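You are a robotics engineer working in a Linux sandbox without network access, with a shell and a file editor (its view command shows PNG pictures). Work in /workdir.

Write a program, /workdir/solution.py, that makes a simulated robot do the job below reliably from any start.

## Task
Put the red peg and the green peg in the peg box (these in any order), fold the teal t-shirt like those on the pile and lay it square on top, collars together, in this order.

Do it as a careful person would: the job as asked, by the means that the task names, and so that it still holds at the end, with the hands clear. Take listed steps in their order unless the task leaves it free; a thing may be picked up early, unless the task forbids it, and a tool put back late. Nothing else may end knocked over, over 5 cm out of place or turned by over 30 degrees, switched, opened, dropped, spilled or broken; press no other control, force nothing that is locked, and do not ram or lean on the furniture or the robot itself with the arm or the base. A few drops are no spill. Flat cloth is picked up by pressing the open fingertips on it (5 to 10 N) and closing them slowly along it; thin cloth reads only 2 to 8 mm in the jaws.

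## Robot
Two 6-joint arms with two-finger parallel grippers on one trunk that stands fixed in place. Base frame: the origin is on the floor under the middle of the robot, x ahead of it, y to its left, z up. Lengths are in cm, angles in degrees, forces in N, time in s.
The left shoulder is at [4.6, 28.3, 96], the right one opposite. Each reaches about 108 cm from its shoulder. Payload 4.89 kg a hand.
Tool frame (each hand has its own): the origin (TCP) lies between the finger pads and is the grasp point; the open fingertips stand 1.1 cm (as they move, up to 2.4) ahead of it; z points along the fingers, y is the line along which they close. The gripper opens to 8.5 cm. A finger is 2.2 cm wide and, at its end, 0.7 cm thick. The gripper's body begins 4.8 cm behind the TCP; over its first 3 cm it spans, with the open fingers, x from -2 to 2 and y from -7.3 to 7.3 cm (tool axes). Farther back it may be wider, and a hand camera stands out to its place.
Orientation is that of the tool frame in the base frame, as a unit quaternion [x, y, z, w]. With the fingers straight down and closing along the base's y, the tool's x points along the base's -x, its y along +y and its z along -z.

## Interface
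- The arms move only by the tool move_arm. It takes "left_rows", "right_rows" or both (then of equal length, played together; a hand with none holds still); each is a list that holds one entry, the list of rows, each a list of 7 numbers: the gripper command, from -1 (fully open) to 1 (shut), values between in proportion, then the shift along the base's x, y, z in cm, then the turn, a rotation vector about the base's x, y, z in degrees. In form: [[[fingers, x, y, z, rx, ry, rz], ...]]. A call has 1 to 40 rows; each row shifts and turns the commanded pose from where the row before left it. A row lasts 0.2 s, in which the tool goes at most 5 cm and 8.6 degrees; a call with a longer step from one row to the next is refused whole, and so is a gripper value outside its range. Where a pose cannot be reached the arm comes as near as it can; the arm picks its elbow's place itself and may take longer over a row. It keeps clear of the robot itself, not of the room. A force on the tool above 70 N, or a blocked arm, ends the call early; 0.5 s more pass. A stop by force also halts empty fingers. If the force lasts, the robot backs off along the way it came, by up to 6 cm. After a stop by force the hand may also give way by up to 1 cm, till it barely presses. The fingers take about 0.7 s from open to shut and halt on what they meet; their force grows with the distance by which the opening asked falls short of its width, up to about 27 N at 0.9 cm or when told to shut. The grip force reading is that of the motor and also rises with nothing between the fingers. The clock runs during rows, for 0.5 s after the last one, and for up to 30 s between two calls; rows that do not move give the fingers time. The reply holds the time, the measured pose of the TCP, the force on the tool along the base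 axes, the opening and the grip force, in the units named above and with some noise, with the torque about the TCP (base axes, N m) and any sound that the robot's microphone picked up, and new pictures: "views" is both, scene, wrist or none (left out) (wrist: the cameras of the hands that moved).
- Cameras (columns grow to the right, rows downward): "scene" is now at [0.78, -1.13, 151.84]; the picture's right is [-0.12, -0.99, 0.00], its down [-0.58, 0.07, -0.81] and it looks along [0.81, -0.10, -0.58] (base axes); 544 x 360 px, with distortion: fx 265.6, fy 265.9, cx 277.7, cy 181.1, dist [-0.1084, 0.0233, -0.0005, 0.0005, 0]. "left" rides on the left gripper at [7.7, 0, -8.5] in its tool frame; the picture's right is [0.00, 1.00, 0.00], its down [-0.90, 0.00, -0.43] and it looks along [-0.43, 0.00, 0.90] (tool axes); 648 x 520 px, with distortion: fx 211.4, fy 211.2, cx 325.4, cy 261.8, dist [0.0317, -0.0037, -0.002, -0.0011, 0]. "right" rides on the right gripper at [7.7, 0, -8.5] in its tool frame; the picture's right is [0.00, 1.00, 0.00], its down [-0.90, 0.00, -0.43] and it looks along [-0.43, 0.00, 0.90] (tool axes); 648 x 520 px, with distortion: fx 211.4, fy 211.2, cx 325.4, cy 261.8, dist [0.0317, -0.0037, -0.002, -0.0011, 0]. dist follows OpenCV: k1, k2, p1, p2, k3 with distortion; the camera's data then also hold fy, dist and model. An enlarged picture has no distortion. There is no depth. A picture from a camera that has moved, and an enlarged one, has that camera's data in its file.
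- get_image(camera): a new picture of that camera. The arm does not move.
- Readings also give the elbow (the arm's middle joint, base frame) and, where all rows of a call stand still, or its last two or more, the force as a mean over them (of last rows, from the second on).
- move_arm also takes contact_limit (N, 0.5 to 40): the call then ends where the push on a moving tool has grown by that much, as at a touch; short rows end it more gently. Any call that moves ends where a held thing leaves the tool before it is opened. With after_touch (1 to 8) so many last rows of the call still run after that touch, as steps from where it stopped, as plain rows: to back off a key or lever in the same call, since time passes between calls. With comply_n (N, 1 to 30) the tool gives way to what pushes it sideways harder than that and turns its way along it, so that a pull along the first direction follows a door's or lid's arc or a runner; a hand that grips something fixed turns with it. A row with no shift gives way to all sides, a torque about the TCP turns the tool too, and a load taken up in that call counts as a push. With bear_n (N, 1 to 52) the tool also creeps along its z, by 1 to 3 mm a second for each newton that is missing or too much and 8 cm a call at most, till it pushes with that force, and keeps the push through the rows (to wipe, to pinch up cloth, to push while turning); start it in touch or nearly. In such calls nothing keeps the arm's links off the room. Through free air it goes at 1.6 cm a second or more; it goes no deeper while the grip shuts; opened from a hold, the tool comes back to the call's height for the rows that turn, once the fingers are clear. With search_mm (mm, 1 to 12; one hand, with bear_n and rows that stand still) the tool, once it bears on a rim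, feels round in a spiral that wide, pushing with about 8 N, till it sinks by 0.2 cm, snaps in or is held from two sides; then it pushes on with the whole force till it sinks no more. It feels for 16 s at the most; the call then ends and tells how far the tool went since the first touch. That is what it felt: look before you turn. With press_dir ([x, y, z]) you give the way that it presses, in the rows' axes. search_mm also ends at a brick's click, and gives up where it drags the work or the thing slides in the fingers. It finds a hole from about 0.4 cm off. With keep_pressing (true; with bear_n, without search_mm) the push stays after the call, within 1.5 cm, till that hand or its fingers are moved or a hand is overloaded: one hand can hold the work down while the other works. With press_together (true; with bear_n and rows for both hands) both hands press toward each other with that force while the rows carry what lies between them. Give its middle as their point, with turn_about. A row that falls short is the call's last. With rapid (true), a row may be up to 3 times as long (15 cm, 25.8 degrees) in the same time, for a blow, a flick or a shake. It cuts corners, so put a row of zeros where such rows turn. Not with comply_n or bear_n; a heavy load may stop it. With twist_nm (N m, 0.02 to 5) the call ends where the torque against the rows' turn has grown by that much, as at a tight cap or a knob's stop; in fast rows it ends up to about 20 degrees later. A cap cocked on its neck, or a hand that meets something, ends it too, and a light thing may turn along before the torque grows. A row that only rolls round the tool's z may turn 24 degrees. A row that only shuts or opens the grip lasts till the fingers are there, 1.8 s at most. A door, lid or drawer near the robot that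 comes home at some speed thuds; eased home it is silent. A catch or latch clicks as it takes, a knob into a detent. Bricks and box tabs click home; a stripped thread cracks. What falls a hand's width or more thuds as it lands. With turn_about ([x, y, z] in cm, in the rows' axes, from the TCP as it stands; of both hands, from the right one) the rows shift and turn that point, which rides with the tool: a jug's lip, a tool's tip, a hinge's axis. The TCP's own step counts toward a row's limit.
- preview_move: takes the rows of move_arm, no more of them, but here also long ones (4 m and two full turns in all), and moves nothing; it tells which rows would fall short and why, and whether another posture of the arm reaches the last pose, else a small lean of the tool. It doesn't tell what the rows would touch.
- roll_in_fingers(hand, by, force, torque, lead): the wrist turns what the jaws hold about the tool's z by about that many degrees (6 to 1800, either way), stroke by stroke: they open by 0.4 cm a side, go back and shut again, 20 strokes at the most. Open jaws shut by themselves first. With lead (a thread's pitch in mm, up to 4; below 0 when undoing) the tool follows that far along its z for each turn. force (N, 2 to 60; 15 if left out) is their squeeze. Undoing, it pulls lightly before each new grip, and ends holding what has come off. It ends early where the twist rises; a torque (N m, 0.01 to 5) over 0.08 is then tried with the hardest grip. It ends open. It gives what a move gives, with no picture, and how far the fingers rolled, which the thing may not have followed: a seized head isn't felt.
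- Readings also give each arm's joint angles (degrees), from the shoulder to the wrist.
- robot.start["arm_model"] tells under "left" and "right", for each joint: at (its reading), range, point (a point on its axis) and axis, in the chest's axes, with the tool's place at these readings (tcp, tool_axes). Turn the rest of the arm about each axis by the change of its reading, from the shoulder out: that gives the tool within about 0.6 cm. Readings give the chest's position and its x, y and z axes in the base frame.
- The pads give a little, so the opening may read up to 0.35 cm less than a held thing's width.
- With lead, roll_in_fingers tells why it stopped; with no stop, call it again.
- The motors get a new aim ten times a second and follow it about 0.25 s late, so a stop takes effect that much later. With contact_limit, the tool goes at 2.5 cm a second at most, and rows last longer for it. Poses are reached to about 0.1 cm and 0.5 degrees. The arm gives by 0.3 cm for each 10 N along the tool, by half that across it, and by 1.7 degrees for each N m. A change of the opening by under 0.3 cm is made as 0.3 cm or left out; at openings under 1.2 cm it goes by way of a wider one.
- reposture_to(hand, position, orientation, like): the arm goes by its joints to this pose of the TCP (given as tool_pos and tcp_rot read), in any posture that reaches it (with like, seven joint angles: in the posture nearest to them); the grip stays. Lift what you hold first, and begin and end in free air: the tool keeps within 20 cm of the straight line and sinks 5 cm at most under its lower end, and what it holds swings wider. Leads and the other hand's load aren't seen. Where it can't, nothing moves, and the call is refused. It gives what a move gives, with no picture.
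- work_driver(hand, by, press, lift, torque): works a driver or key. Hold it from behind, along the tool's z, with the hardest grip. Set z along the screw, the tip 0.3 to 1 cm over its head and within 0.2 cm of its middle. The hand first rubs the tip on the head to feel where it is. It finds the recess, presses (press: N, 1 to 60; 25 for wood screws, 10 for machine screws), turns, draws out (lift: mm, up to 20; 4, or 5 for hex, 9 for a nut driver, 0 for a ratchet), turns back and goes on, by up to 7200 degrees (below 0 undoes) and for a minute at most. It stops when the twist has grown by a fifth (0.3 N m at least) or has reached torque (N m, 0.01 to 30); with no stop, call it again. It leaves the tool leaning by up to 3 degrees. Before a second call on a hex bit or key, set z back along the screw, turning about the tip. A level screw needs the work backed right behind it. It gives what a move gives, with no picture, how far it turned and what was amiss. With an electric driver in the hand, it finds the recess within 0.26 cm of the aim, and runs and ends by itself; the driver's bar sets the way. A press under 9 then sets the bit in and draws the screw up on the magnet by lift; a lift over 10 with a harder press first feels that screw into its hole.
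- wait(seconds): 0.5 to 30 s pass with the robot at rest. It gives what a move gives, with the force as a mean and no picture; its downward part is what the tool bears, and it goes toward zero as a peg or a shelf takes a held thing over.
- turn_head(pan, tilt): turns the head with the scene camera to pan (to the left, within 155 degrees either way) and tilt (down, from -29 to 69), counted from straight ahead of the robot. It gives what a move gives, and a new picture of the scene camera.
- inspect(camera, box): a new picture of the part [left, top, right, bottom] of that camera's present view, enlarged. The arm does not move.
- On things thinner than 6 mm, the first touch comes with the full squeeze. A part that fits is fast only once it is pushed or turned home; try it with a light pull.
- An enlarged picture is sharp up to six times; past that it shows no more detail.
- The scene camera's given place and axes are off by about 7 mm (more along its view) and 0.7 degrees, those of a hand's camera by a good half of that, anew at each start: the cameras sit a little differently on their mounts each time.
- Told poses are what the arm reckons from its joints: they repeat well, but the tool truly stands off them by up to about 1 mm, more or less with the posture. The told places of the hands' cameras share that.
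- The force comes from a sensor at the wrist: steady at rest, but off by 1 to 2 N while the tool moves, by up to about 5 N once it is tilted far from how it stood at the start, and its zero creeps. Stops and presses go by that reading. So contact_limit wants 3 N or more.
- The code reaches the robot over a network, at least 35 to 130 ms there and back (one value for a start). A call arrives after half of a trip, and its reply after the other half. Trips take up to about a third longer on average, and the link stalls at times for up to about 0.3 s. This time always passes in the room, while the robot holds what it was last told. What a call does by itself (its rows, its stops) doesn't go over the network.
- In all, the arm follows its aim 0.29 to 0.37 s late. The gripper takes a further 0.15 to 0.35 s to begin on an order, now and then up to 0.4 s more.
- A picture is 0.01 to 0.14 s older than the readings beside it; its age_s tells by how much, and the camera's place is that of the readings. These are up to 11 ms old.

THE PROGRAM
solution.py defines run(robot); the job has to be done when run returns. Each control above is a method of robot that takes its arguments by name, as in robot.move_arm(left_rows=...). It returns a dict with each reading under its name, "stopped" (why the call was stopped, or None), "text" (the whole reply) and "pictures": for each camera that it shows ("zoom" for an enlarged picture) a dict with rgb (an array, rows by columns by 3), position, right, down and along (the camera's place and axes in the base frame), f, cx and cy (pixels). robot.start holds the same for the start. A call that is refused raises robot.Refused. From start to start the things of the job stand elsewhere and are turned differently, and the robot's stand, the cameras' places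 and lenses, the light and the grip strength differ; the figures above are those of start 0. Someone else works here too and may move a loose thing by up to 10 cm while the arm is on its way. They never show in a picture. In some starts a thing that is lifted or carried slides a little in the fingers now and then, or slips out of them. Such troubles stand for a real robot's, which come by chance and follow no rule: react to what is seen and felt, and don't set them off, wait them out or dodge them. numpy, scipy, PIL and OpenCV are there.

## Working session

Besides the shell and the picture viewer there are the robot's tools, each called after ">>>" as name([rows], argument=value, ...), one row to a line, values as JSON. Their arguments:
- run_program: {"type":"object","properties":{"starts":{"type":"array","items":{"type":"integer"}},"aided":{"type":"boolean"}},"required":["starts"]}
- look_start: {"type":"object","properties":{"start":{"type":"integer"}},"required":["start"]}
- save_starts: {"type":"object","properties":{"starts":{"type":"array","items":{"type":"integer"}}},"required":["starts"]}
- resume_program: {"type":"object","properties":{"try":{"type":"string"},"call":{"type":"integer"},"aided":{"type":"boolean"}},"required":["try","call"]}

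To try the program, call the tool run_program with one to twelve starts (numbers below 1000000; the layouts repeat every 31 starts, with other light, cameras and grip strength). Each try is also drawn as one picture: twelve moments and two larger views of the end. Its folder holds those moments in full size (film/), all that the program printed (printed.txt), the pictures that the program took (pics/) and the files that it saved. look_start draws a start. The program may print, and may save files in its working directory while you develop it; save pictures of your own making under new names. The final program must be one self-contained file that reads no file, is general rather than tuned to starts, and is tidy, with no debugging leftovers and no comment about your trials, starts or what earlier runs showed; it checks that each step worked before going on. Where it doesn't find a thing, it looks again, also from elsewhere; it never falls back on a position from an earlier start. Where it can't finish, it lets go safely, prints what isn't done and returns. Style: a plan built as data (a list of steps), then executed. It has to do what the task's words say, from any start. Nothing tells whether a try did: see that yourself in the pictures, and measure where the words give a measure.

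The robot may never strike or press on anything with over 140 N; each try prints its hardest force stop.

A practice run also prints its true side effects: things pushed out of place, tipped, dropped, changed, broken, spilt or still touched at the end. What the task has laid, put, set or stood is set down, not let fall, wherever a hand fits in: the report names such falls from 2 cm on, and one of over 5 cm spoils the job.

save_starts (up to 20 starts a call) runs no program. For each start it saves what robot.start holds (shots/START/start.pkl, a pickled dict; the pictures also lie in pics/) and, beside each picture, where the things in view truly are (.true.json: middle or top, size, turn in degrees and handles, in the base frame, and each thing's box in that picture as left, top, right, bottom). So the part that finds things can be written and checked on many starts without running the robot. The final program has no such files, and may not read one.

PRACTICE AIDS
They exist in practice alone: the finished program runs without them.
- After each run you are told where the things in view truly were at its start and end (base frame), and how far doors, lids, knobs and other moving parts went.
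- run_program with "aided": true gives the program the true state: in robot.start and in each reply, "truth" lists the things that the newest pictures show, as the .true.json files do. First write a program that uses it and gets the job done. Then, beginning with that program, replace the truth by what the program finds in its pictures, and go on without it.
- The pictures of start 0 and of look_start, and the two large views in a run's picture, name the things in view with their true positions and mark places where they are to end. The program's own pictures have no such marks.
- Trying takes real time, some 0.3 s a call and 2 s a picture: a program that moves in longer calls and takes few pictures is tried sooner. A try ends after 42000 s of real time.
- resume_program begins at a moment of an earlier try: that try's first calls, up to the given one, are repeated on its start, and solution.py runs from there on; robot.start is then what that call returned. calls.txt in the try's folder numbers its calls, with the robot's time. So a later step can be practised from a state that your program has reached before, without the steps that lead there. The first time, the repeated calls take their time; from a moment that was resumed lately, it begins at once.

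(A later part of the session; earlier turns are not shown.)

```bash
cd /workdir/dev; sed -n 470,899p p3_job.py
```

```text
        arms = self.arms
        low = {hand: (point + (0.05 + corner_drop(rot)) * UP, rot, opening) for hand, (point, rot) in spots.items()}
        goals = {hand: (tip + 2.2 * UP, rot, opening) for hand, (tip, rot, _) in low.items()}
        self.travel(self.alone(*next(iter(goals.items()))) if len(goals) == 1 else goals, clear)
        free = {hand: arms.bearing(hand) for hand in spots}
        arms.move(dict(low, rows=2), pause(2))
        for _ in range(2):
            lacking = {hand: CLOTH_PRESS + free[hand] - arms.bearing(hand) for hand in spots}
            if max(map(abs, lacking.values())) < 2:
                break
            arms.move({hand: (arms.tip(hand) - np.clip(lack / ARM_STIFFNESS, -0.5, 0.3) * UP,)
                       for hand, lack in lacking.items()}, pause())

    def pinch(self, spots, opening=3.2, clear=10.0, least=ONE_LAYER, draw=0.0):
        """Close the pressed fingertips along the cloth, drawing them by a shift, and lift a little.

        If a hand has too little, all let go.
        """
        arms = self.arms
        self.press(spots, opening, clear)
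        tips = {hand: arms.tip(hand) + draw for hand in spots}
        with suppress(Trouble):
            arms.move(dict({hand: (tip, None, 0) for hand, tip in tips.items()}, rows=round(opening) + 1), pause(),
                      {hand: (tip + 1.5 * UP,) for hand, tip in tips.items()}, pause())
        if arms.reading['stopped'] or not all(arms.holds(hand, least) for hand in spots):
            arms.move({hand: (tip + 0.5 * UP,) for hand, tip in tips.items()}, jaws(opening + 1.5, spots, 2), pause())
            raise Miss('a hand caught too little cloth')

    def check_hold(self, hands=HANDS):
        if not all(self.arms.holds(hand) for hand in hands):
            raise Trouble('a hand has no cloth')

    def let_go(self):
        """Set down on the table whatever the hands hold, and open them."""
        arms = self.arms
        holding = [hand for hand in HANDS if arms.holds(hand)]
        try:
            if holding and self.lane:
                middle = self.lane.local(np.mean([arms.tip(hand) for hand in holding], 0))
                spots = {hand: self.lane.local(arms.tip(hand)) - middle for hand in holding}
                height = max(arms.tip(hand)[2] for hand in holding) - self.z
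                ahead, left = max(middle[0], 24 if height > 12 else 6), np.clip(middle[1], -12, 12)
                for up in (max(height, 8), 3):
                    arms.move({hand: (self.lane.at(ahead + a, left + 0.7 * b, up), tool(self.lane.az - 60 * SIDE[hand]))
                               for hand, (a, b) in spots.items()}, feel=None if up > 3 else 8)
        except Trouble:
            pass
        shut = [hand for hand in HANDS if arms.width(hand) < 2.8]
        if shut:
            arms.move(jaws(5.5, shut, 2), pause(2))

    def corner(self, hand, top, blob, direction):
        """The corner of the shirt that lies farthest in a direction, within a hand's reach, and where it points."""
        points = top.grid[blob]
        points = points[self.table.local(points)[:, 0] > 1]
        points = points[np.linalg.norm(points - arm_base(hand)[:2], axis=1) < 103]
        if not len(points):
            raise Trouble('the shirt is out of reach')
        extent = points @ direction[:2]
        corner = points[extent > extent.max() - 0.5].mean(0)
        return corner, azimuth(corner - points[np.linalg.norm(points - corner, axis=1) < 6].mean(0))

    def take_corner(self, hand, top, blob, direction, bite):
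        corner, out = self.corner(hand, top, blob, direction)
        spot = self.above(corner, 0) - (bite - 1.6) * heading(out)
        rot = upright(hand, [spot], out + 90)
        self.pinch({hand: (spot, stretched(hand, spot, tool(natural_yaw(hand, spot, out + 90))) if rot is None else rot)},
                   clear=11)

    def over_the_edge(self, width, left=0.0):
        """Keys that hang the held shirt before the table and draw it up over the edge, which smooths it."""
        lane = self.lane.moved(0, left)
        return [pair(lane, ahead, up, width) for ahead, up in ((-6, 30), (-4, 16), (6, 9), (24, 8))]

    def trail(self, hand):
        """Hang the shirt from a hand and trail it over the table; the other hand takes its lowest corner."""
        arms, lane, side = self.arms, self.lane, SIDE[hand]
        rot = tool(lane.az - 60 * side)
        arms.move({hand: (self.above(arms.tip(hand), max(arms.tip(hand)[2] - self.z, 18)),)},
                  {hand: (lane.at(15, -6 * side, 62), rot), 'step': 6}, pause(3),
                  {hand: (lane.at(15, -8 * side, 56),)}, {hand: (lane.at(15, 22 * side, 35), rot), 'step': 3.5}, pause())
        self.check_hold([hand])
        end = lane.at(14, -7 * side)
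        top = Top(self.view(end - 2 * side * lane.y, 22, 0, 0, OTHER[hand], lane.az), end, self.z + 0.5, 30)
        blob = max(top.blobs(top.cleaned(top.teal, 0.4), 30, 1e4), key=np.sum, default=None)
        if blob is None:
            raise Trouble('cannot see the trailing corner')
        self.take_corner(OTHER[hand], top, blob, -side * lane.y, 2.3)

    def take_loose_end(self):
        """Get a corner of the shirt into the left hand, at once or as the right hand trails it."""
        lane, (hand, bearing) = self.lane, self.loose_end
        direction = heading(lane.az + bearing)
        left = lane.local(self.places['shirt'] + 4 * direction)[1]
        self.take_corner(hand, *self.look_at_lane(10, 36, left), direction, 2.8 + self.deeper)
        self.loose_end = ('right', -135)
        if hand == 'right':
            self.trail('right')
            self.arms.move({'left': (lane.at(14, 8, 20),), 'right': (lane.at(15, -18, 28),)},
                           {'left': (lane.at(15, 8, 42),), 'right': (lane.at(15, -14, 22),)}, jaws(7, ['right'], 2), pause(3))
            self.travel({'right': self.parked('right')})

    def lay_stretched(self):
        """Stretch the shirt between the hands and draw it onto the table; the left hand keeps its hold."""
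        arms, lane, span = self.arms, self.lane, SLEEVE_SPAN
        arms.move({'right': (lane.at(14, -10, 20),), 'left': (lane.at(14, 24, 42),)},
                  pair(lane, 10, 42, span - 8), pair(lane, 2, 37, span), pause())
        self.check_hold()
        arms.move(*self.over_the_edge(span, -1), {'left': (lane.at(39, 23, 1.5),), 'right': (lane.at(39, 23 - span, 9),)},
                  {'right': (lane.at(39, -20, 2),)})
        self.check_hold()
        arms.move(jaws(4.5, ['right'], 2), pause())

    def see_hem(self):
        """The view of the lane, and the hem's frame if it lies free and flat on the robot's side."""
        top, blob = self.look_at_lane(9, 40)
        guesses = [Frame(point, az) for point in top.contour(blob)[::4] for az in self.lane.az + np.arange(144, 217, 6)]
        hem, misfit = top.fit(blob, [hem_line(BODY_HALF_WIDTH, 14, 0)], guesses, self.z)
        return top, blob, hem if misfit < 0.45 and abs(wrap(hem.az - self.lane.az - 180)) < 28 else None

    def spread(self):
        """Lay the shirt face up between its sleeves.  Held by a sleeve and the hem, it shows the other sleeve."""
        if self.pile_fetched:
            self.clear_pile()
        self.take_loose_end()
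        self.trail('left')
        for exchanged in (False, True):
            self.lay_stretched()
            top, blob, hem = self.see_hem()
            near_right = heading(self.lane.az - 135)
            corner = self.corner('right', top, blob, near_right)[0]
            if hem or exchanged or abs(gap(corner, self.arms.tip('left')) - SLEEVE_SPAN - 1) > 5:
                break
            self.take_corner('right', top, blob, near_right, 2.3)
        self.arms.move(jaws(5.5, ['left'], 2), pause(2))
        if hem is None:
            self.loose_end = ('left', 135)
            raise Trouble('the shirt does not lie flat')
        chest = np.linalg.norm(top.grid - hem.at(-PRINT_FROM_HEM)[:2], axis=-1) < 9
        if top.area(blob & top.red & chest) < 1.5:
            self.loose_end = ('right', 135)
            raise Trouble('the shirt lies face down')

    def turn_over(self):
        """Take the shirt by its hem and draw it onto the table again, face down, as far as the hands can work."""
        arms, lane, (bite, opening, inset, tilt) = self.arms, self.lane, HEM_PINCH
        hem, width = self.see_hem()[2], 2 * (BODY_HALF_WIDTH - inset)
        if hem is None:
            raise Trouble('the hem does not lie free')
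        bite, opening = bite + self.deeper / 2, opening + self.deeper / 2
        self.pinch(pair(hem.moved(0, 0, 180), bite - opening / 2, 0.15, width, tilt), opening, least=TWO_LAYERS)
        width += 0.5
        far = min(SHIRT_LENGTH - 1, reach(lane, width / 2, 40), reach(lane, 3, 39) + SHIRT_LENGTH - CORNER_HOLD - 1)
        tilt = least_tilt(lambda t: listed(pair(lane, far, 2.5, width, t)), most=38)
        tilt = 38 if tilt is None else tilt
        arms.move({hand: (self.above(arms.tip(hand), 8),) for hand in HANDS}, pair(lane, 14, 30, width),
                  pair(lane, 12, 50, width), dict(pair(lane, -6, 50, width), step=3), pause(2))
        self.check_hold()
        arms.move(*self.over_the_edge(width), dict(pair(lane, far - 6, 4, width, tilt), step=4),
                  dict(pair(lane, far, 2.2, width, tilt), step=2))
        self.check_hold()
        arms.move(opened(pair(lane, far - 1, 4.4, width, tilt), 7.5), pause(2), dict(pair(lane, far - 1, 12, width, tilt), step=3))
        self.loose_end = ('right', -45)
        self.shirt = lane.moved(far + 1.5 - SHIRT_LENGTH)
        if self.fit_shirt(lambda length: [hem_line(BODY_HALF_WIDTH, 22)]) > 0.6:
            raise Trouble('the shirt does not lie flat')
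        self.sleeves = {side: self.edge_at(side, SLEEVE_HOLD) for side in (1, -1)}

    # ------------------------------------------------------------ folding

    def fit_shirt(self, lines=None):
        """See the face-down shirt and note its outline.  Fits lines(its length) to it; gives their misfit."""
        top, blob = self.look_at_lane(9, 40)
        misfit = 0.0
        if lines:
            length = np.clip(np.ptp(self.shirt.local(top.grid[blob])[:, 0]) - 0.5, SHIRT_LENGTH - 3.5, SHIRT_LENGTH)
            guesses = [self.shirt.moved(ahead, left, angle) for ahead in (-2, 0, 2) for left in (-2, 0, 2) for angle in (-4, 0, 4)]
            self.shirt, misfit = top.fit(blob, lines(length), guesses, self.z)
        self.outline = self.shirt.local(top.grid[blob])
        t, s = np.moveaxis(self.shirt.local(top.grid), -1, 0)
        body = (t > 5) & (t < SHIRT_LENGTH - 5) & (np.abs(s) < 7) & top.seen & (self.lane.local(top.grid)[..., 0] > 1)
        if top.area(body & ~blob) > 30 or abs(wrap(self.shirt.az - self.lane.az)) > 12:
            raise Trouble('the shirt does not lie flat')
        return misfit

    def fit_strip(self, sides):
        """Fit the collar, the narrowed hem and that much of the sides."""
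        half = self.fold_width / 2 - 0.6
        return self.fit_shirt(lambda length: [collar_line(half - 0.5), hem_line(half, sides, length)])

    def edge_at(self, side, t):
        across = side * self.outline[np.abs(self.outline[:, 0] - t) < 1.1, 1]
        return np.percentile(across, 99) if len(across) else 0.0

    def fold_in(self, side, t, slack=0.0):
        """Pinch the shirt's edge at t and lay it over the line of the side fold; slack is cloth gathered in a pleat."""
        shirt, edge, (bite, opening, *_) = self.shirt, self.edge_at(side, t), SIDE_PINCH
        line, inward = min(self.fold_width / 2 - FOLD_MARGIN, edge - 3.7), -side * shirt.y
        for along in np.arange(t, t - 8, -0.5):
            spot = shirt.at(along, side * (edge - bite + opening / 2))
            end = shirt.at(along - slack / 2, side * (2 * line - edge - slack + bite), 2)
            ways = [(hand, upright(hand, [spot], shirt.az, most=36)) for hand in sorted(HANDS, key=lambda h: gap(spot, arm_base(h)))]
            ways = [(hand, rot, stretched(hand, end + 2 * inward - 0.5 * UP, rot)) for hand, rot in ways if rot is not None]
            ways = [way for way in ways if slant(way[2]) < 42.5]
            if ways:
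                break
        else:
            raise Trouble("the shirt's side is out of reach")
        hand, rot, laying = ways[0]
        try:
            self.pinch({hand: (spot, rot)}, opening)
        except Miss:
            return
        hinge, out = level((spot + end) / 2, self.z), level((spot - end) / 2, 0)
        radius = np.linalg.norm(out)
        arc = [hinge + a * out + (b * radius + 1) * UP for a, b in ((0.9, 0.55), (0.1, 0.85), (-0.6, 0.55))]
        end = self.above(end, 1.2 + corner_drop(laying))
        self.arms.move(*[{hand: (tip, rot), 'step': 4} for tip in arc], {hand: (end, laying), 'step': 3},
                       {hand: (end + 0.5 * inward, laying, 4.2), 'rows': 2}, pause(2), {hand: (end + 2 * inward, laying)})

    def fold_hem_corners(self):
        for attempt in range(4):
            wide = [side for side in (1, -1) if self.edge_at(side, CORNER_HOLD + 1) > self.fold_width / 2 + 2.2]
            if not wide:
                return
            if attempt < 3:
                for side in wide:
                    self.fold_in(side, CORNER_HOLD)
                self.fit_shirt()
        raise Trouble('a corner of the hem is not turned in')

    def slide_on(self):
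        """Press on the shirt with both hands and slide it on, till its collar lies on the table."""
        for attempt in range(3):
            shirt = self.shirt
            distance = 1.0 - self.lane.local(shirt.origin)[0]
            if distance < 1.3 + attempt:
                return
            for t in np.arange(CORNER_HOLD - 3, 20, -1):
                rots = {hand: upright(hand, [shirt.at(t + distance, 7 * SIDE[hand])], shirt.az) for hand in HANDS}
                if all(rot is not None for rot in rots.values()):
                    break
            else:
                raise Trouble('the shirt is out of reach')
            self.press({hand: (shirt.at(t, 7 * SIDE[hand]), rot) for hand, rot in rots.items()}, 3.2)
            self.arms.move(dict({hand: (self.arms.tip(hand) + distance * shirt.x,) for hand in HANDS}, step=1.5), pause())
            self.shirt = shirt.moved(distance)
            self.fit_strip(3)
        raise Trouble('the shirt does not slide')

    def fold_sleeves(self):
        for side in (1, -1):
            self.fold_in(side, SLEEVE_HOLD, np.clip(self.sleeves[side] - self.edge_at(side, SLEEVE_HOLD), 0, 3.5))
        for attempt in range(5):
            misfit = self.fit_strip(42)
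            edge, side, t = max((self.edge_at(side, t), side, t) for side in (1, -1) for t in np.arange(4.0, CORNER_HOLD - 6))
            if edge < self.fold_width / 2 + 1.6 + 0.2 * attempt or attempt == 4:
                break
            self.fold_in(side, t)
        if misfit > 0.9:
            raise Trouble('the sides are not folded straight')

    def lying_cloth(self, hand, frame):
        """The cloth that lies about a frame, as points in it, seen by a hand that holds the rest of it up."""
        top = Top(self.picture(hand), frame.origin, frame.origin[2] + 0.6, 24)
        return frame.local(top.grid[top.cleaned(top.teal, 0.5)])

    def release(self, end, key, way):
        """Open the hands over the cloth's held end and tip it forward."""
        self.check_hold()
        self.arms.move(opened(key(end, way.opening / 2 - 1, 2.4), way.opening), pause(2))
        with suppress(Trouble):
            self.arms.move(dict(key(end, way.ahead, way.up), step=1.5))

    def lay_collar(self, end, free, key):
        """Carry the held collar end over onto the hem, till the hands are at this frame, and let go."""
        arc = [dict(key(end, (a - 1) * free, b * free + 1.5), step=step)
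               for a, b, step in ((0.05, 0.85, 4.9), (0.6, 0.62, 4.9), (0.9, 0.22, 4.9), (1.0, 0.05, 2))]
        self.arms.move(*arc, pause())
        self.release(end, key, COLLAR_RELEASE)

    def fold_half(self):
        """Draw the strip nearer by its collar end, and turn that end over onto the hem."""
        half = self.fold_width / 2 - 0.6
        self.fit_strip(42)
        strip, (bite, opening, inset, _) = self.shirt, COLLAR_PINCH
        left, right = (np.clip(self.edge_at(side, 5), half - 2, half + 1) for side in (1, -1))
        width = left + right - 2 * inset
        depth = collar_depth(width / 2) + bite + self.deeper
        self.pinch(pair(strip.moved(0, (left - right) / 2), depth - opening / 2, 0, width, 0, 14), opening)

        def key(frame, ahead, up):
            return pair(frame, ahead, up, width + 0.6, 0, 14)

        edge = strip.moved(-self.lane.local(strip.origin)[0])
        self.arms.move(dict(key(edge, 6, 8), step=3), dict(key(edge, -1, 15), step=3), dict(key(edge, -9.5, 18), step=2), pause())
        self.check_hold()
        hem = edge.moved(SHIRT_LENGTH - 21.7)
        points = self.lying_cloth('left', hem)
        ends = [points[np.abs(points[:, 1] - left) < 0.6, 0].max(initial=-6) for left in range(-6, 7, 2)]
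        hem = hem.moved(np.clip(np.median(ends), -6, 6))
        self.lay_collar(hem.moved(COLLAR_LEAD - depth), self.fold_length - depth - 0.5, key)
        self.packet = Rect(hem.at(-self.fold_length / 2), hem.az, self.fold_length, self.fold_width)
        if not self.measure_packet():
            raise Trouble('the fold is not neat')

    def measure_packet(self):
        """See the folded shirt where it was laid; tells whether it has the right size, with nothing sticking out."""
        like = Rect(self.packet.origin, self.packet.az, self.fold_length, self.fold_width)
        height = like.origin[2] - self.z
        top = Top(self.view(like.origin, height + 26, -2, az=like.az), like.origin, like.origin[2] + 1.3, 30)
        blob = see_shirt(top, folded=True)
        packet, excess = (None, None) if blob is None else see_packet(top, blob, like)
        if packet is None:
            raise Trouble('cannot see the folded shirt')
        self.packet, self.outline = packet, packet.local(top.grid[blob])
        self.places['shirt'] = level(packet.origin, self.z)
        if height > 0:
            line = self.pile.local(top.contour(blob)[::6])
            clockwise = np.sum(line[:-1, 0] * line[1:, 1] - line[:-1, 1] * line[1:, 0]) < 0
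            self.rider = list(line if clockwise else line[::-1])
        return max(abs(packet.length - like.length), abs(packet.width - like.width)) < 2.5 and excess < 2.0

    def layer_left(self, grip, back, width):
        """Whether cloth still lies beyond one of the hands, which have gone that far back from their grip."""
        for hand in HANDS:
            ahead, left = self.lying_cloth(hand, grip.moved(-back, SIDE[hand] * width / 2)).T
            if ((ahead > back - 0.7) & (np.abs(left) < 4.5)).sum() > 64:
                return True
        return False

    def stack(self):
        """Take the folded shirt by its collar end, through all layers, and lay it on the pile."""
        self.measure_packet()
        arms, packet, (bite, opening, inset, _) = self.arms, self.packet, PACKET_PINCH
        left, right = (self.edge_at(side, packet.length / 2 - bite) for side in (1, -1))
        middle, width = np.clip((left - right) / 2, -1.5, 1.5), np.clip(left + right - 2 * inset, 13, 14)
        ends = [self.outline[np.abs(self.outline[:, 1] - middle - side * width / 2) < 0.6, 0].max(initial=0) for side in (1, -1)]
        far, bite, opening = np.mean(ends), bite + self.deeper, opening + self.deeper
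        bite += np.clip(np.ptp(ends) / 2, 0, 0.7)
        hang = packet.length / 2 + far - bite

        def key(frame, ahead, up, apart=0.6):
            poses = {}
            for hand in HANDS:
                lean = least_tilt(lambda lean: [(hand, *pair(frame, 3.5, 2, width, 0, lean)[hand])], 14) or 34
                poses[hand] = pair(frame, ahead, up, width + apart, 0, lean)[hand]
            return poses

        grip = packet.moved(far - bite, middle)
        self.pinch(key(grip, opening / 2, 0.4, 0), opening, self.pile_height + 6, draw=-opening / 2 * grip.x)
        arms.move(dict(key(grip, -7, 9), step=2.5), pause(2))
        self.check_hold()
        if self.layer_left(grip, 7, width):
            arms.move(dict(key(grip, 0, 2.2), step=2), pause())
            self.release(grip, key, PACKET_RELEASE)
            raise Miss('the hands missed a layer')
        top = self.pile.moved(far - bite + 1.2, middle + 0.4)
        top.origin[2] += self.pile_height
        drape = [(-hang - 3, hang - 3, 3), (-hang + 2, hang - 4, 3), (-0.5 * hang, 0.62 * hang, 3), (-4, 5, 3), (0, 2.2, 1.5)]
        arms.move(dict(key(grip, -10, hang - 2), step=4), key(grip, -13, top.origin[2] - grip.origin[2] + hang + 4),
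                  dict(key(top, -hang - 3, hang + 4), step=4), pause(2))
        self.check_hold()
        arms.move(*[dict(key(top, ahead, up), step=step) for ahead, up, step in drape], pause())
        self.release(top, key, PACKET_RELEASE)
        self.packet = packet.placed(top.at(bite - far - 0.7, -middle), top.az)

    def square_up(self):
        """Slide the laid shirt on the pile till their edges agree."""
        wanted = self.pile.moved(0.5, 0, 1.5)
        for attempt in range(5):
            neat, packet = self.measure_packet(), self.packet
            square = packet.placed(level(wanted.origin, packet.origin[2]), wanted.az)
            if np.abs(wanted.local(packet.corners()) - wanted.local(square.corners())).max() < 1.2 + 0.2 * attempt:
                if not neat:
                    raise Trouble('the fold is not neat')
                return
            self.drag(packet, square, self.pile_height + 3)
            self.packet = square
        raise Trouble('the shirt is not square on the pile')


Step = namedtuple('Step', 'name action arguments tries again_from tidying', defaults=((), 2, None, False))

PLAN = [
    Step('look over the table', Job.survey),
    Step('put the red peg in the box', Job.stow_peg, ('red',)),
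    Step('put the green peg in the box', Job.stow_peg, ('green',)),
    Step('make room for folding', Job.make_room),
    Step('spread the shirt', Job.spread, tries=10),
    Step('turn it face down', Job.turn_over, tries=6, again_from=Job.spread),
    Step('turn the corners of its hem in', Job.fold_hem_corners, tries=3, again_from=Job.spread),
    Step('slide it fully onto the table', Job.slide_on, tries=3, again_from=Job.spread),
    Step('turn its sleeves in', Job.fold_sleeves, tries=3, again_from=Job.spread),
    Step('fold it in half', Job.fold_half, tries=5, again_from=Job.spread),
    Step('bring the pile within reach', Job.fetch_pile),
    Step('lay the shirt on the pile', Job.stack, tries=8, again_from=Job.spread),
    Step('set it square', Job.square_up, tries=3, again_from=Job.spread),
    Step('push the pile back', Job.restore_pile, tidying=True),
    Step('put the box back', Job.restore_box, tidying=True),
    Step('take the hands clear', Job.park, tidying=True),
]


def run(robot):
    job, failures, undone, index = Job(robot), Counter(), [], 0
    while index < len(PLAN):
        step = PLAN[index]
        index += 1
        if undone and not step.tidying:
            undone.append(step.name)
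            continue
        try:
            step.action(job, *step.arguments)
            job.misses = 0
        except (Trouble, robot.Refused) as trouble:
            print(f'{step.name}: {trouble}')
            failures[step.name] += 1
            try:
                job.let_go()
            except (Trouble, robot.Refused):
                pass
            job.misses = job.misses + 1 if isinstance(trouble, Miss) and job.misses < 3 else 0
            if failures[step.name] >= step.tries:
                undone.append(step.name)
            elif job.misses or not step.again_from:
                index -= 1
            else:
                index = [other.action for other in PLAN].index(step.again_from)
    print('Not done: ' + '; '.join(undone) if undone else 'Done.')
```

```bash
cd /workdir/dev; cat hooks.py v1.py k.py build.sh mockall.sh; cat sh2.py tv2.py; ls ../runs/018_start20 ../runs/018_start18
```

```text
# ================= development wrapper =================
import sys, time, pickle, traceback
_LOG = open('log.txt', 'w')
def log(*a): _LOG.write(' '.join(map(str, a)) + '\n'); _LOG.flush()
def _r(x, n=1): return str(np.round(np.asarray(x, float), n).tolist()).replace(' ', '')
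def _s(v):
    if isinstance(v, Rect): return 'R(%s,%.0f,%.1fx%.1f)' % (_r(v.origin[:2]), v.az, v.length, v.width)
    if isinstance(v, Frame): return 'F(%s,%.0f)' % (_r(v.origin[:2]), v.az)
    if isinstance(v, (float, np.floating)): return '%.2f' % v
    if isinstance(v, tuple): return '(' + ','.join(_s(x) for x in v) + ')'
    if isinstance(v, np.ndarray): return _r(v) if v.size < 7 else '.'
    return str(v) if v is None or isinstance(v, (str, int, bool)) else '.'
_SKIP = ('move', 'travel', 'picture', 'view', 'f', 'call', '<lambda>', 'run', '_run', '<module>', 'look_at_lane', 'look')
def _where():
    f, names = sys._getframe(2), []
    while f and f.f_code.co_name != '_main':
        if f.f_globals is globals(): names.append(f.f_code.co_name)
        f = f.f_back
    keep = [n for n in names if n not in _SKIP]
    return '.'.join(keep[:2][::-1]) + ('~' if 'travel' in names else '')
class Proxy:
    def __init__(s, robot): s.r = robot; s.start = robot.start; s.Refused = robot.Refused; s.n = 0; s.t0 = time.time(); s.truth = {}; s.scene = robot.start['pictures'].get('scene')
    def __getattr__(s, name):
        def call(**kw):
            w = _where(); s.n += 1; r = getattr(s.r, name)(**kw); hs = [h for h in HANDS if h + '_rows' in kw]
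            for t in r.get('truth') or []:
                if t['name'] != 'folded t-shirt' or t['centre'][2] > 78.5: s.truth[t['name']] = t
            if hs and (not w.endswith('~') or r['stopped']):
                log(s.n, w, 'n%d t%.1f r%d' % (len(kw[hs[0] + '_rows'][0]), r['clock'], time.time() - s.t0),
                    *['%s%s F%s o%.2f' % (h[0], _r(r[h + '_tool_pos']), _r(r[h + '_wrist_force'], 0), r[h + '_opening']) for h in hs],
                    (r['stopped'] or '')[:100], [l[:160] for l in r['text'].split('\n') if 'short' in l or 'reach' in l or 'sound' in l] or '')
            for cam, p in (r.get('pictures') or {}).items():
                if cam == 'scene': s.scene = p
                nm = '%03d_%s' % (s.n, w.split('.')[-1].replace('~', '')); p = dict(p, truth=r.get('truth')); pickle.dump(p, open(nm + '.pkl', 'wb'))
                t = [t for t in r.get('truth') or [] if 'teal' in t['name']]
                log(s.n, 'PIC', nm, cam, 't%.1f' % r.get('clock', 0), *([_r(t[0]['own_corners']), _r(t[0]['neck']), t[0]['top_z'], _r(t[0]['corners']) if 'packet' in nm else ''] if t and CLOTH[0] else []))
            if hs and w in HANDPICS:
                for cam in HANDS:
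                    s.n += 1; pickle.dump(s.r.get_image(camera=cam)['pictures'][cam], open('%03d_h%s_%s.pkl' % (s.n, cam[0], w.split('.')[-1]), 'wb'))
            if hs and CLOTH[0] and ZOOM[0] and not w.endswith('~') and w.split('.')[-1] not in NOZOOM and (r[hs[0] + '_opening'] < 5 or w in ('stack.release', 'square_up.drag', 'trial.drag')):
                zs = max(r[h + '_tool_pos'][2] for h in hs) - 74; job = JOB[0]
                look(s, job.lane.at(18, -12 if 'stack' in w or 'drag' in w else 0, 4 if zs < 25 else 18), 62 if zs < 25 else 80, w.split('.')[-1])
            return r
        return call
CLOTH = [False]; VAR = {}; HANDPICS = []
def _watch(cls, name, after=None, before=None):
    g = getattr(cls, name)
    def f(self, *a, **k):
        if before: before(self, *a)
        v = g(self, *a, **k)
        if after: after(self, v, *a)
        return v
    setattr(cls, name, f)
def _err(job, thing, v):
    t = job.robot.truth.get({'box': 'peg box', 'pile': 'folded t-shirt', 'red': 'red peg', 'green': 'green peg'}.get(thing))
    if t and v: return 'err %s %.0f tilt %s z %s' % (_r(v.origin[:2] - t['centre'][:2]), wrap(v.az - t['yaw'], 90), t['tilt'], t['centre'][2])
    return ''
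def look(px, centre, size, nm):
    p = px.scene; c = project(p, np.array([centre]))[0]; d = size * p['f'] / np.linalg.norm(centre - p['position'])
    r = px.r.inspect(camera='scene', box=[int(max(c[0] - d * .6, 0)), int(max(c[1] - d * .5, 0)), int(min(c[0] + d * .6, 543)), int(min(c[1] + d * .5, 359))])
    px.n += 1; nm = '%03d_z_%s' % (px.n, nm); pickle.dump(dict(list(r['pictures'].values())[0], truth=r.get('truth')), open(nm + '.pkl', 'wb'))
    t = [t for t in r.get('truth') or [] if 'teal' in t['name']]
    log(px.n, 'ZOOM', *([_r(t[0]['own_corners']), _r(t[0]['neck']), t[0]['top_z']] if t else []), *([_r(x['centre'] + [x['yaw']]) for x in r.get('truth') or [] if 'folded' in x['name']] if 'drag' in nm or 'release' in nm else []))
JOB = []; ZOOM = [True]; NOZOOM = ('pinch', 'press', 'touch', 'slide_pile', 'restore_pile', 'move_box')
_watch(Job, 'detect', lambda j, v, thing, p, *a: log('   see', thing, _s(v), _err(j, thing, v)) if len(a) < 3 or a[1] < 60 or not v else None)
_watch(Job, 'track_pile', lambda j, v, *a: log('   track', _s(v), _err(j, 'pile', v)))
_watch(Top, 'fit', lambda j, v, *a: log('   fit', _s(v)))
_watch(Job, 'drag', None, lambda j, *a: log('   drag', _s(a)))
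_watch(Job, 'touch', lambda j, v, *a: log('   touch', _s(v)))
_watch(Job, 'survey', lambda j, v: log('   table', _s(j.table), _s(j.table_span), _s(j.z)))
_watch(Job, 'make_room', lambda j, v: log('   lane', _s(j.lane), _s(reach(j.lane, 4)), _s((j.fold_length, j.fold_width))))
_see_packet = see_packet
def see_packet(*a):
    v = _see_packet(*a); log('   packet', _s(v)); return v
_watch(Job, 'fold_in', None, lambda j, *a: log('   fold_in', _s(a), 'edge', _s(j.edge_at(*a[:2]))))
_watch(Job, 'fit_strip', lambda j, v, *a: log('   widths', [(t, round(float(j.edge_at(1, t)), 1), round(float(j.edge_at(-1, t)), 1)) for t in (5, 12, 19, 25, 32, 44)]))
_watch(Job, 'layer_left', lambda j, v, *a: log('   layer_left', v))
_watch(Job, 'take_loose_end', None, lambda j: log('   loose_end', j.loose_end))
_see_mount = see_mount
def see_mount(*a):
    v = _see_mount(*a); log('   mount', _s(v)); return v
_watch(Job, 'spread', None, lambda j: CLOTH.__setitem__(0, True))
_print = print
def print(*a): log('PRINT', *a); _print(*a)
_run = run
def _main(robot):
    robot = Proxy(robot); setup(robot)
    for i, st in enumerate(PLAN):
        def f(job, *a, st=st):
            JOB[:] = [job]; log('STEP', st.name, 'call', robot.n); pickle.dump({k: (('F', v.__dict__) if isinstance(v, Frame) else v) for k, v in job.__dict__.items() if k not in ('robot', 'arms')} | {'_opening': job.arms.opening}, open('state%03d.st' % robot.n, 'wb'))
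            return getattr(Job, st.action.__name__ if st.action.__name__ != 'f' else '', st.action)(job, *a)
        f.orig = st.action; PLAN[i] = st._replace(action=f)
    for i, st in enumerate(PLAN):
        if st.again_from: PLAN[i] = st._replace(again_from=[s.action for s in PLAN if s.action.orig is st.again_from][0])
    try: _run(robot)
    except Exception as e: log(traceback.format_exc()); _print('CRASH', repr(e))
def run(robot): _main(robot)
def setup(robot): pass
def which(robot, keys):
    p = np.array(robot.start['left_tool_pos'] + robot.start['right_tool_pos'] + list(robot.start['pictures']['scene']['position']))
    return min(keys, key=lambda n: np.abs(p - keys[n]).sum())
def few_tries(n=1):
    for i, st in enumerate(PLAN):
        if st.action.__name__ in ('turn_over', 'fold_hem_corners', 'slide_on', 'fold_sleeves', 'fold_half'): PLAN[i] = st._replace(tries=n)
def lenient(*names):
    for name in names:
        def f(self, *a, g=getattr(Job, name), name=name):
            try: return g(self, *a)
            except Trouble as e:
                if 'hand has no' in str(e) or isinstance(e, Miss): raise
                print('(ignored)', name, e)
        setattr(Job, name, f)
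def trial(job, ahead, left, angle):
    goal = job.packet.moved(ahead, left, angle); log('   TRIAL', ahead, left, angle)
    job.drag(job.packet, goal, job.pile_height + 3); job.packet = job.packet.placed(goal.origin, goal.az)
def setup(robot):
    global PACKET_RELEASE
    HANDPICS[:] = ['stack.release']
    k = int(robot.start['left_tool_pos'][0] * 100 + 0.5) % 6
    n = which(robot, KEYS); order = [6, 14, 18, 20, 24, 11, n].index(n) % 6
    if order % 2: PACKET_RELEASE = Release(6.5, 6.5, 3.3)
    log('start', n, PACKET_RELEASE); lenient('fold_sleeves', 'square_up')
    spread, square, left, count = Job.spread, Job.square_up, Job.layer_left, Counter()
    def new_left(self, *a):
        real = left(self, *a); self.lying_cloth('right', self.packet) if real else 0
        return real
    def new_square(self):
        square(self); trial(self, *[(3, 0, 0), (0, 2.2, 8), (-2.5, -1, -6)][order // 2]); square(self)
    def new_spread(self):
        count['spread'] += 1
        if count['spread'] > 2 or count['late']: raise SystemError('enough')
        spread(self); count['late'] = 1
    new_spread.__name__ = 'spread'; new_square.__name__ = 'square_up'
    Job.spread, Job.layer_left, Job.square_up = new_spread, new_left, new_square
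KEYS = {0: [56.3, 23.4, 105.8, 63.7, -29.8, 106.7, 0.8, -1.1, 151.8], 1: [67.7, 19.9, 99.8, 51.8, -21.4, 105.8, 0.2, -1.2, 150.7], 2: [40.7, 44.6, 100.7, 47.4, 0.3, 110.5, -0.0, 3.0, 151.0], 3: [49.1, 53.9, 104.8, 55.7, -6.3, 109.3, 0.2, 2.3, 151.0], 4: [63.2, 22.7, 104.2, 65.7, -25.2, 102.5, 0.3, -0.3, 150.7], 5: [62.2, 18.6, 102.3, 64.6, -25.2, 100.9, 0.4, 0.3, 150.8], 6: [65.3, 31.5, 107.0, 51.0, -23.2, 106.2, 0.6, -0.0, 151.1], 7: [60.2, 23.1, 101.9, 67.3, -32.5, 99.8, 0.4, 0.4, 150.8], 8: [62.7, 50.5, 100.7, 60.6, -12.3, 100.7, 0.0, 2.2, 150.7], 9: [48.1, 39.6, 108.8, 55.8, -5.8, 101.0, -0.1, 2.6, 150.6], 10: [53.3, 42.5, 102.8, 55.8, -5.1, 103.8, 0.2, 1.3, 150.7], 11: [54.6, 12.6, 104.8, 52.7, -43.1, 105.9, 0.2, -1.6, 150.8], 12: [48.3, 36.7, 108.8, 55.9, -2.1, 103.2, -0.2, 3.0, 150.7], 13: [63.5, 7.9, 100.8, 50.7, -44.2, 109.2, 0.2, -2.1, 150.9], 14: [60.8, 24.6, 105.1, 64.6, -38.6, 102.9, 0.5, -1.3, 151.3], 15: [53.2, 17.8, 108.0, 63.4, -36.8, 104.1, 0.4, -0.4, 150.9], 16: [62.5, 46.7, 101.1, 55.9, -4.8, 101.5, 0.0, 2.3, 150.7], 17: [44.4, 40.7, 104.3, 54.9, -11.3, 108.0, -0.5, 3.2, 150.2], 18: [60.0, 36.5, 108.6, 63.6, -23.7, 107.3, 0.9, -1.7, 152.4], 19: [54.4, 13.5, 104.7, 50.2, -39.1, 101.6, 0.4, -1.8, 151.2], 20: [64.7, 42.0, 102.8, 54.4, -13.3, 110.2, 0.0, 2.0, 150.5], 21: [60.2, 50.2, 103.4, 55.1, -10.2, 99.9, -0.4, 2.6, 150.2], 22: [55.1, 10.2, 101.7, 47.7, -49.6, 105.6, 0.1, -2.2, 150.8], 23: [58.7, 26.2, 107.7, 52.9, -18.4, 104.0, 0.4, 0.5, 150.8], 24: [42.6, 41.8, 105.0, 56.0, -2.9, 102.2, -0.1, 2.7, 150.8], 25: [51.0, 48.4, 104.8, 47.2, 4.6, 108.7, -0.5, 3.5, 150.6], 26: [51.9, 32.8, 106.0, 63.2, -19.1, 109.8, 0.1, 1.9, 150.6], 27: [57.1, 44.5, 102.4, 55.7, -6.1, 103.9, -0.0, 2.3, 150.6], 28: [63.6, 13.9, 105.7, 64.9, -45.4, 108.8, 0.5, -2.3, 151.8],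 29: [44.1, 42.2, 106.2, 56.0, -0.7, 109.6, -0.8, 4.2, 150.6], 30: [55.9, 49.4, 107.3, 55.9, -3.8, 109.0, -0.3, 2.8, 150.5]}
#!/bin/bash
# build.sh [extra.py]: development build;  build.sh final: clean build
cd /workdir/dev; cat p1_base.py p2_vision.py p3_job.py > core.py
if [ "$1" = final ]; then cp core.py ../solution.py; else cat core.py hooks.py $1 > ../solution.py; fi
#!/bin/bash
cd /workdir/dev; L=${@:-$(seq 0 30)}; A=(); B=(); i=0; for n in $L; do if ((i++%2)); then A+=($n); else B+=($n); fi; done
(MD=mock OMP_NUM_THREADS=1 python3 mock.py ${A[@]} > ../tmp/m1.txt 2>&1 &  MD=mock2 OMP_NUM_THREADS=1 python3 mock.py ${B[@]} > ../tmp/m2.txt 2>&1; wait); cat ../tmp/m1.txt ../tmp/m2.txt | sort -n | cut -c1-260
import sys,glob,re,os
from cam import *
# usage: sh2.py run starts regex first last [w]   (k-th pictures whose names match)
run=sys.argv[1]; starts=sys.argv[2].split(','); rx=sys.argv[3]; ks=eval('['+sys.argv[4].replace(':','*range(',1).replace(':',',')+(')' if ':' in sys.argv[4] else '')+']') if sys.argv[4][0]==':' else eval('['+sys.argv[4]+']'); W=int(sys.argv[5]) if len(sys.argv)>5 else 300; H=int(W*.8); tiles=[]
for s in starts:
    fs=[f for f in sorted(glob.glob(f'../runs/{run}_start{s}/*.pkl')) if re.search(rx,os.path.basename(f))]
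    for k in ks:
        try: im=cv2.resize(pickle.load(open(fs[k],'rb'))['rgb'],(W,H),interpolation=cv2.INTER_AREA); n=os.path.basename(fs[k])[:-4]
        except Exception: im=np.zeros((H,W,3),np.uint8); n=''
        im=im.copy(); cv2.putText(im,s+' '+n,(2,12),0,.42,(255,255,0),1); tiles.append(im)
C=int(sys.argv[6]) if len(sys.argv)>6 else len(ks); tiles+=[tiles[0]*0]*(-len(tiles)%C)
save('a',np.vstack([np.hstack(tiles[i:i+C]) for i in range(0,len(tiles),C)]))
import sys,glob,re,os
from cam import *
# usage: tv2.py run starts regex idx u0 u1 v0 v1 scale [cols] [z]  (top views in the lane's frame)
run=sys.argv[1]; starts=sys.argv[2].split(','); rx=sys.argv[3]; ks=eval('['+sys.argv[4]+']'); u0,u1,v0,v1,S=map(float,sys.argv[5:10]); S=int(S); tiles=[]
Z=float(sys.argv[11]) if len(sys.argv)>11 else 74.6
for s in starts:
    d=f'../runs/{run}_start{s}'; m=re.search(r'lane F\(\[([-\d.]+),([-\d.]+)\]',open(d+'/log.txt').read()); x,y=round(float(m[1])),round(float(m[2])); b=(x+u0,x+u1,y+v0,y+v1)
    fs=[f for f in sorted(glob.glob(d+'/*.pkl')) if re.search(rx,os.path.basename(f))]
    for k in ks:
        try:
            im=top(pickle.load(open(fs[k],'rb')),*b,s=S,z=Z).copy(); n=os.path.basename(fs[k])[:-4]; im=np.clip(im*(150/np.percentile(im,60)*.8),0,255).astype(np.uint8)
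            for u in range(int(np.ceil(u0/5)*5),int(u1),5):
                for v in range(int(np.ceil(v0/5)*5),int(v1),5): cv2.circle(im,(int((v1-v)*S),int((u1-u)*S)),1+(u==0 or v==0),(255,255,255),-1)
        except Exception as e: im=np.zeros((int((u1-u0)*S),int((v1-v0)*S),3),np.uint8); n=''
        cv2.putText(im,s+' '+n,(2,12),0,.42,(0,0,0),1); tiles.append(im)
C=int(sys.argv[10]) if len(sys.argv)>10 else len(ks); tiles+=[tiles[0]*0]*(-len(tiles)%C)
save('a',np.vstack([np.hstack(tiles[i:i+C]) for i in range(0,len(tiles),C)]))
../runs/018_start18:
001_survey.pkl
002_survey.pkl
004_glance.pkl
005_glance.pkl
007_survey.pkl
011_find.pkl
013_find.pkl
015_find.pkl
017_take_peg.pkl
022_carry_peg.pkl
027_find.pkl
029_find.pkl
031_find.pkl
033_find.pkl
035_take_peg.pkl
040_carry_peg.pkl
045_find.pkl
047_find.pkl
049_find.pkl
051_find.pkl
053_take_loose_end.pkl
059_z_trail.pkl
061_trail.pkl
067_z_lay_stretched.pkl
069_z_lay_stretched.pkl
071_z_lay_stretched.pkl
073_see_hem.pkl
076_see_hem.pkl
083_z_turn_over.pkl
085_z_turn_over.pkl
088_fit_shirt.pkl
095_z_fold_in.pkl
102_z_fold_in.pkl
104_fit_shirt.pkl
109_z_slide_on.pkl
111_fit_shirt.pkl
116_z_fold_in.pkl
121_z_fold_in.pkl
123_fit_shirt.pkl
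125_fit_shirt.pkl
130_z_fold_half.pkl
131_lying_cloth.pkl
133_z_lay_collar.pkl
137_measure_packet.pkl
139_find.pkl
141_track_pile.pkl
146_track_pile.pkl
148_measure_packet.pkl
153_z_stack.pkl
154_lying_cloth.pkl
155_lying_cloth.pkl
157_z_stack.pkl
159_z_stack.pkl
161_hl_release.pkl
162_hr_release.pkl
163_z_release.pkl
165_hl_release.pkl
166_hr_release.pkl
167_z_release.pkl
169_measure_packet.pkl
173_z_drag.pkl
175_measure_packet.pkl
179_z_drag.pkl
181_measure_packet.pkl
185_z_drag.pkl
187_measure_packet.pkl
191_z_drag.pkl
193_measure_packet.pkl
197_z_drag.pkl
199_measure_packet.pkl
201_track_pile.pkl
205_track_pile.pkl
209_track_pile.pkl
calls.txt
film
film.png
log.txt
pics
printed.txt
solution.py
state000.st
state009.st
state029.st
state047.st
state051.st
state074.st
state088.st
state104.st
state111.st
state123.st
state137.st
state146.st
state167.st
state199.st
state209.st

../runs/018_start20:
001_survey.pkl
002_survey.pkl
004_glance.pkl
005_glance.pkl
007_survey.pkl
010_survey.pkl
011_survey.pkl
013_glance.pkl
014_glance.pkl
016_survey.pkl
calls.txt
film
film.png
log.txt
pics
printed.txt
solution.py
state000.st
state009.st
state018.st
```

```bash
cd /workdir/dev; cat ../runs/018_start20/log.txt | cut -c1-220; cat cam.py; rm -f ../tmp/a.png; python3 sh2.py 018 20 'survey|glance' 2,3,4 520
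```

```text
start 20 Release(opening=6.5, ahead=6.5, up=3.3)
STEP look over the table call 0
1 PIC 001_survey left t0.0
   mount [-0.2,0.7,0.4]
2 PIC 002_survey right t0.0
   mount [-0.1,0.1,0.2]
4 PIC 004_glance scene t3.7
5 PIC 005_glance scene t5.0
7 PIC 007_survey left t0.0
9 feel_table.touch n36 t17.1 r62 l[52.2,18.5,67.3] F[-1.0,-1.0,1.0] o3.16  
PRINT look over the table: felt nothing under the fingers
STEP look over the table call 9
10 PIC 010_survey left t0.0
11 PIC 011_survey right t0.0
13 PIC 013_glance scene t21.0
14 PIC 014_glance scene t22.3
16 PIC 016_survey left t0.0
18 feel_table.touch n37 t34.4 r129 l[52.2,18.7,67.1] F[-0.0,0.0,1.0] o3.16  
PRINT look over the table: felt nothing under the fingers
STEP push the pile back call 18
STEP put the box back call 18
STEP take the hands clear call 18
PRINT Not done: look over the table; put the red peg in the box; put the green peg in the box; make room for folding; spread the shirt; turn it face down; turn the corners of its hem in; slide it fully onto the table; tu
import numpy as np, cv2, json, pickle
def load(path):
    p=json.load(open(path.replace('.png','.json'))); p={k:(np.array(v) if isinstance(v,list) else v) for k,v in p.items()}
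    p['rgb']=cv2.imread(path)[:,:,::-1].copy(); return p
def project(p,P):
    d=np.asarray(P,float)-p['position']; z=d@p['along']; zz=np.maximum(z,1e-3); x=d@p['right']/zz; y=d@p['down']/zz
    r2=x*x+y*y
    if p.get('dist') is not None:
        k1,k2,p1,p2,k3=p['dist']; g=1+k1*r2+k2*r2**2+k3*r2**3
        x,y=x*g+2*p1*x*y+p2*(r2+2*x*x), y*g+p1*(r2+2*y*y)+2*p2*x*y
    u=p['f']*x+p['cx']; v=p.get('fy',p['f'])*y+p['cy']
    bad=(z<=0)|(r2>4.5)
    return np.stack([np.where(bad,-1e4,u),np.where(bad,-1e4,v)],-1)
def top(p,x0,x1,y0,y1,s=6,z=74.):
    xs=x1-(np.arange(round((x1-x0)*s))+.5)/s; ys=y1-(np.arange(round((y1-y0)*s))+.5)/s
    X,Y=np.meshgrid(xs,ys,indexing='ij')
    uv=project(p,np.stack([X,Y,X*0+z],-1)).astype(np.float32)
    return cv2.remap(p['rgb'],uv[...,0],uv[...,1],cv2.INTER_CUBIC)
def grid(im,x0,x1,y0,y1,s=6,d=10):
    im=im.copy()
    for x in range(int(np.ceil(x0/d))*d,int(x1)+1,d):
        r=int((x1-x)*s); cv2.putText(im,str(x),(0,r),0,.4,(255,255,0),1)
        for y in range(int(np.ceil(y0/d))*d,int(y1)+1,d): cv2.drawMarker(im,(int((y1-y)*s),r),(255,255,255),0,5)
    for y in range(int(np.ceil(y0/d))*d,int(y1)+1,d): cv2.putText(im,str(y),(int((y1-y)*s)-8,10),0,.4,(255,255,0),1)
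    return im
def save(n,im): cv2.imwrite('/workdir/tmp/'+n+'.png',im[:,:,::-1])
```

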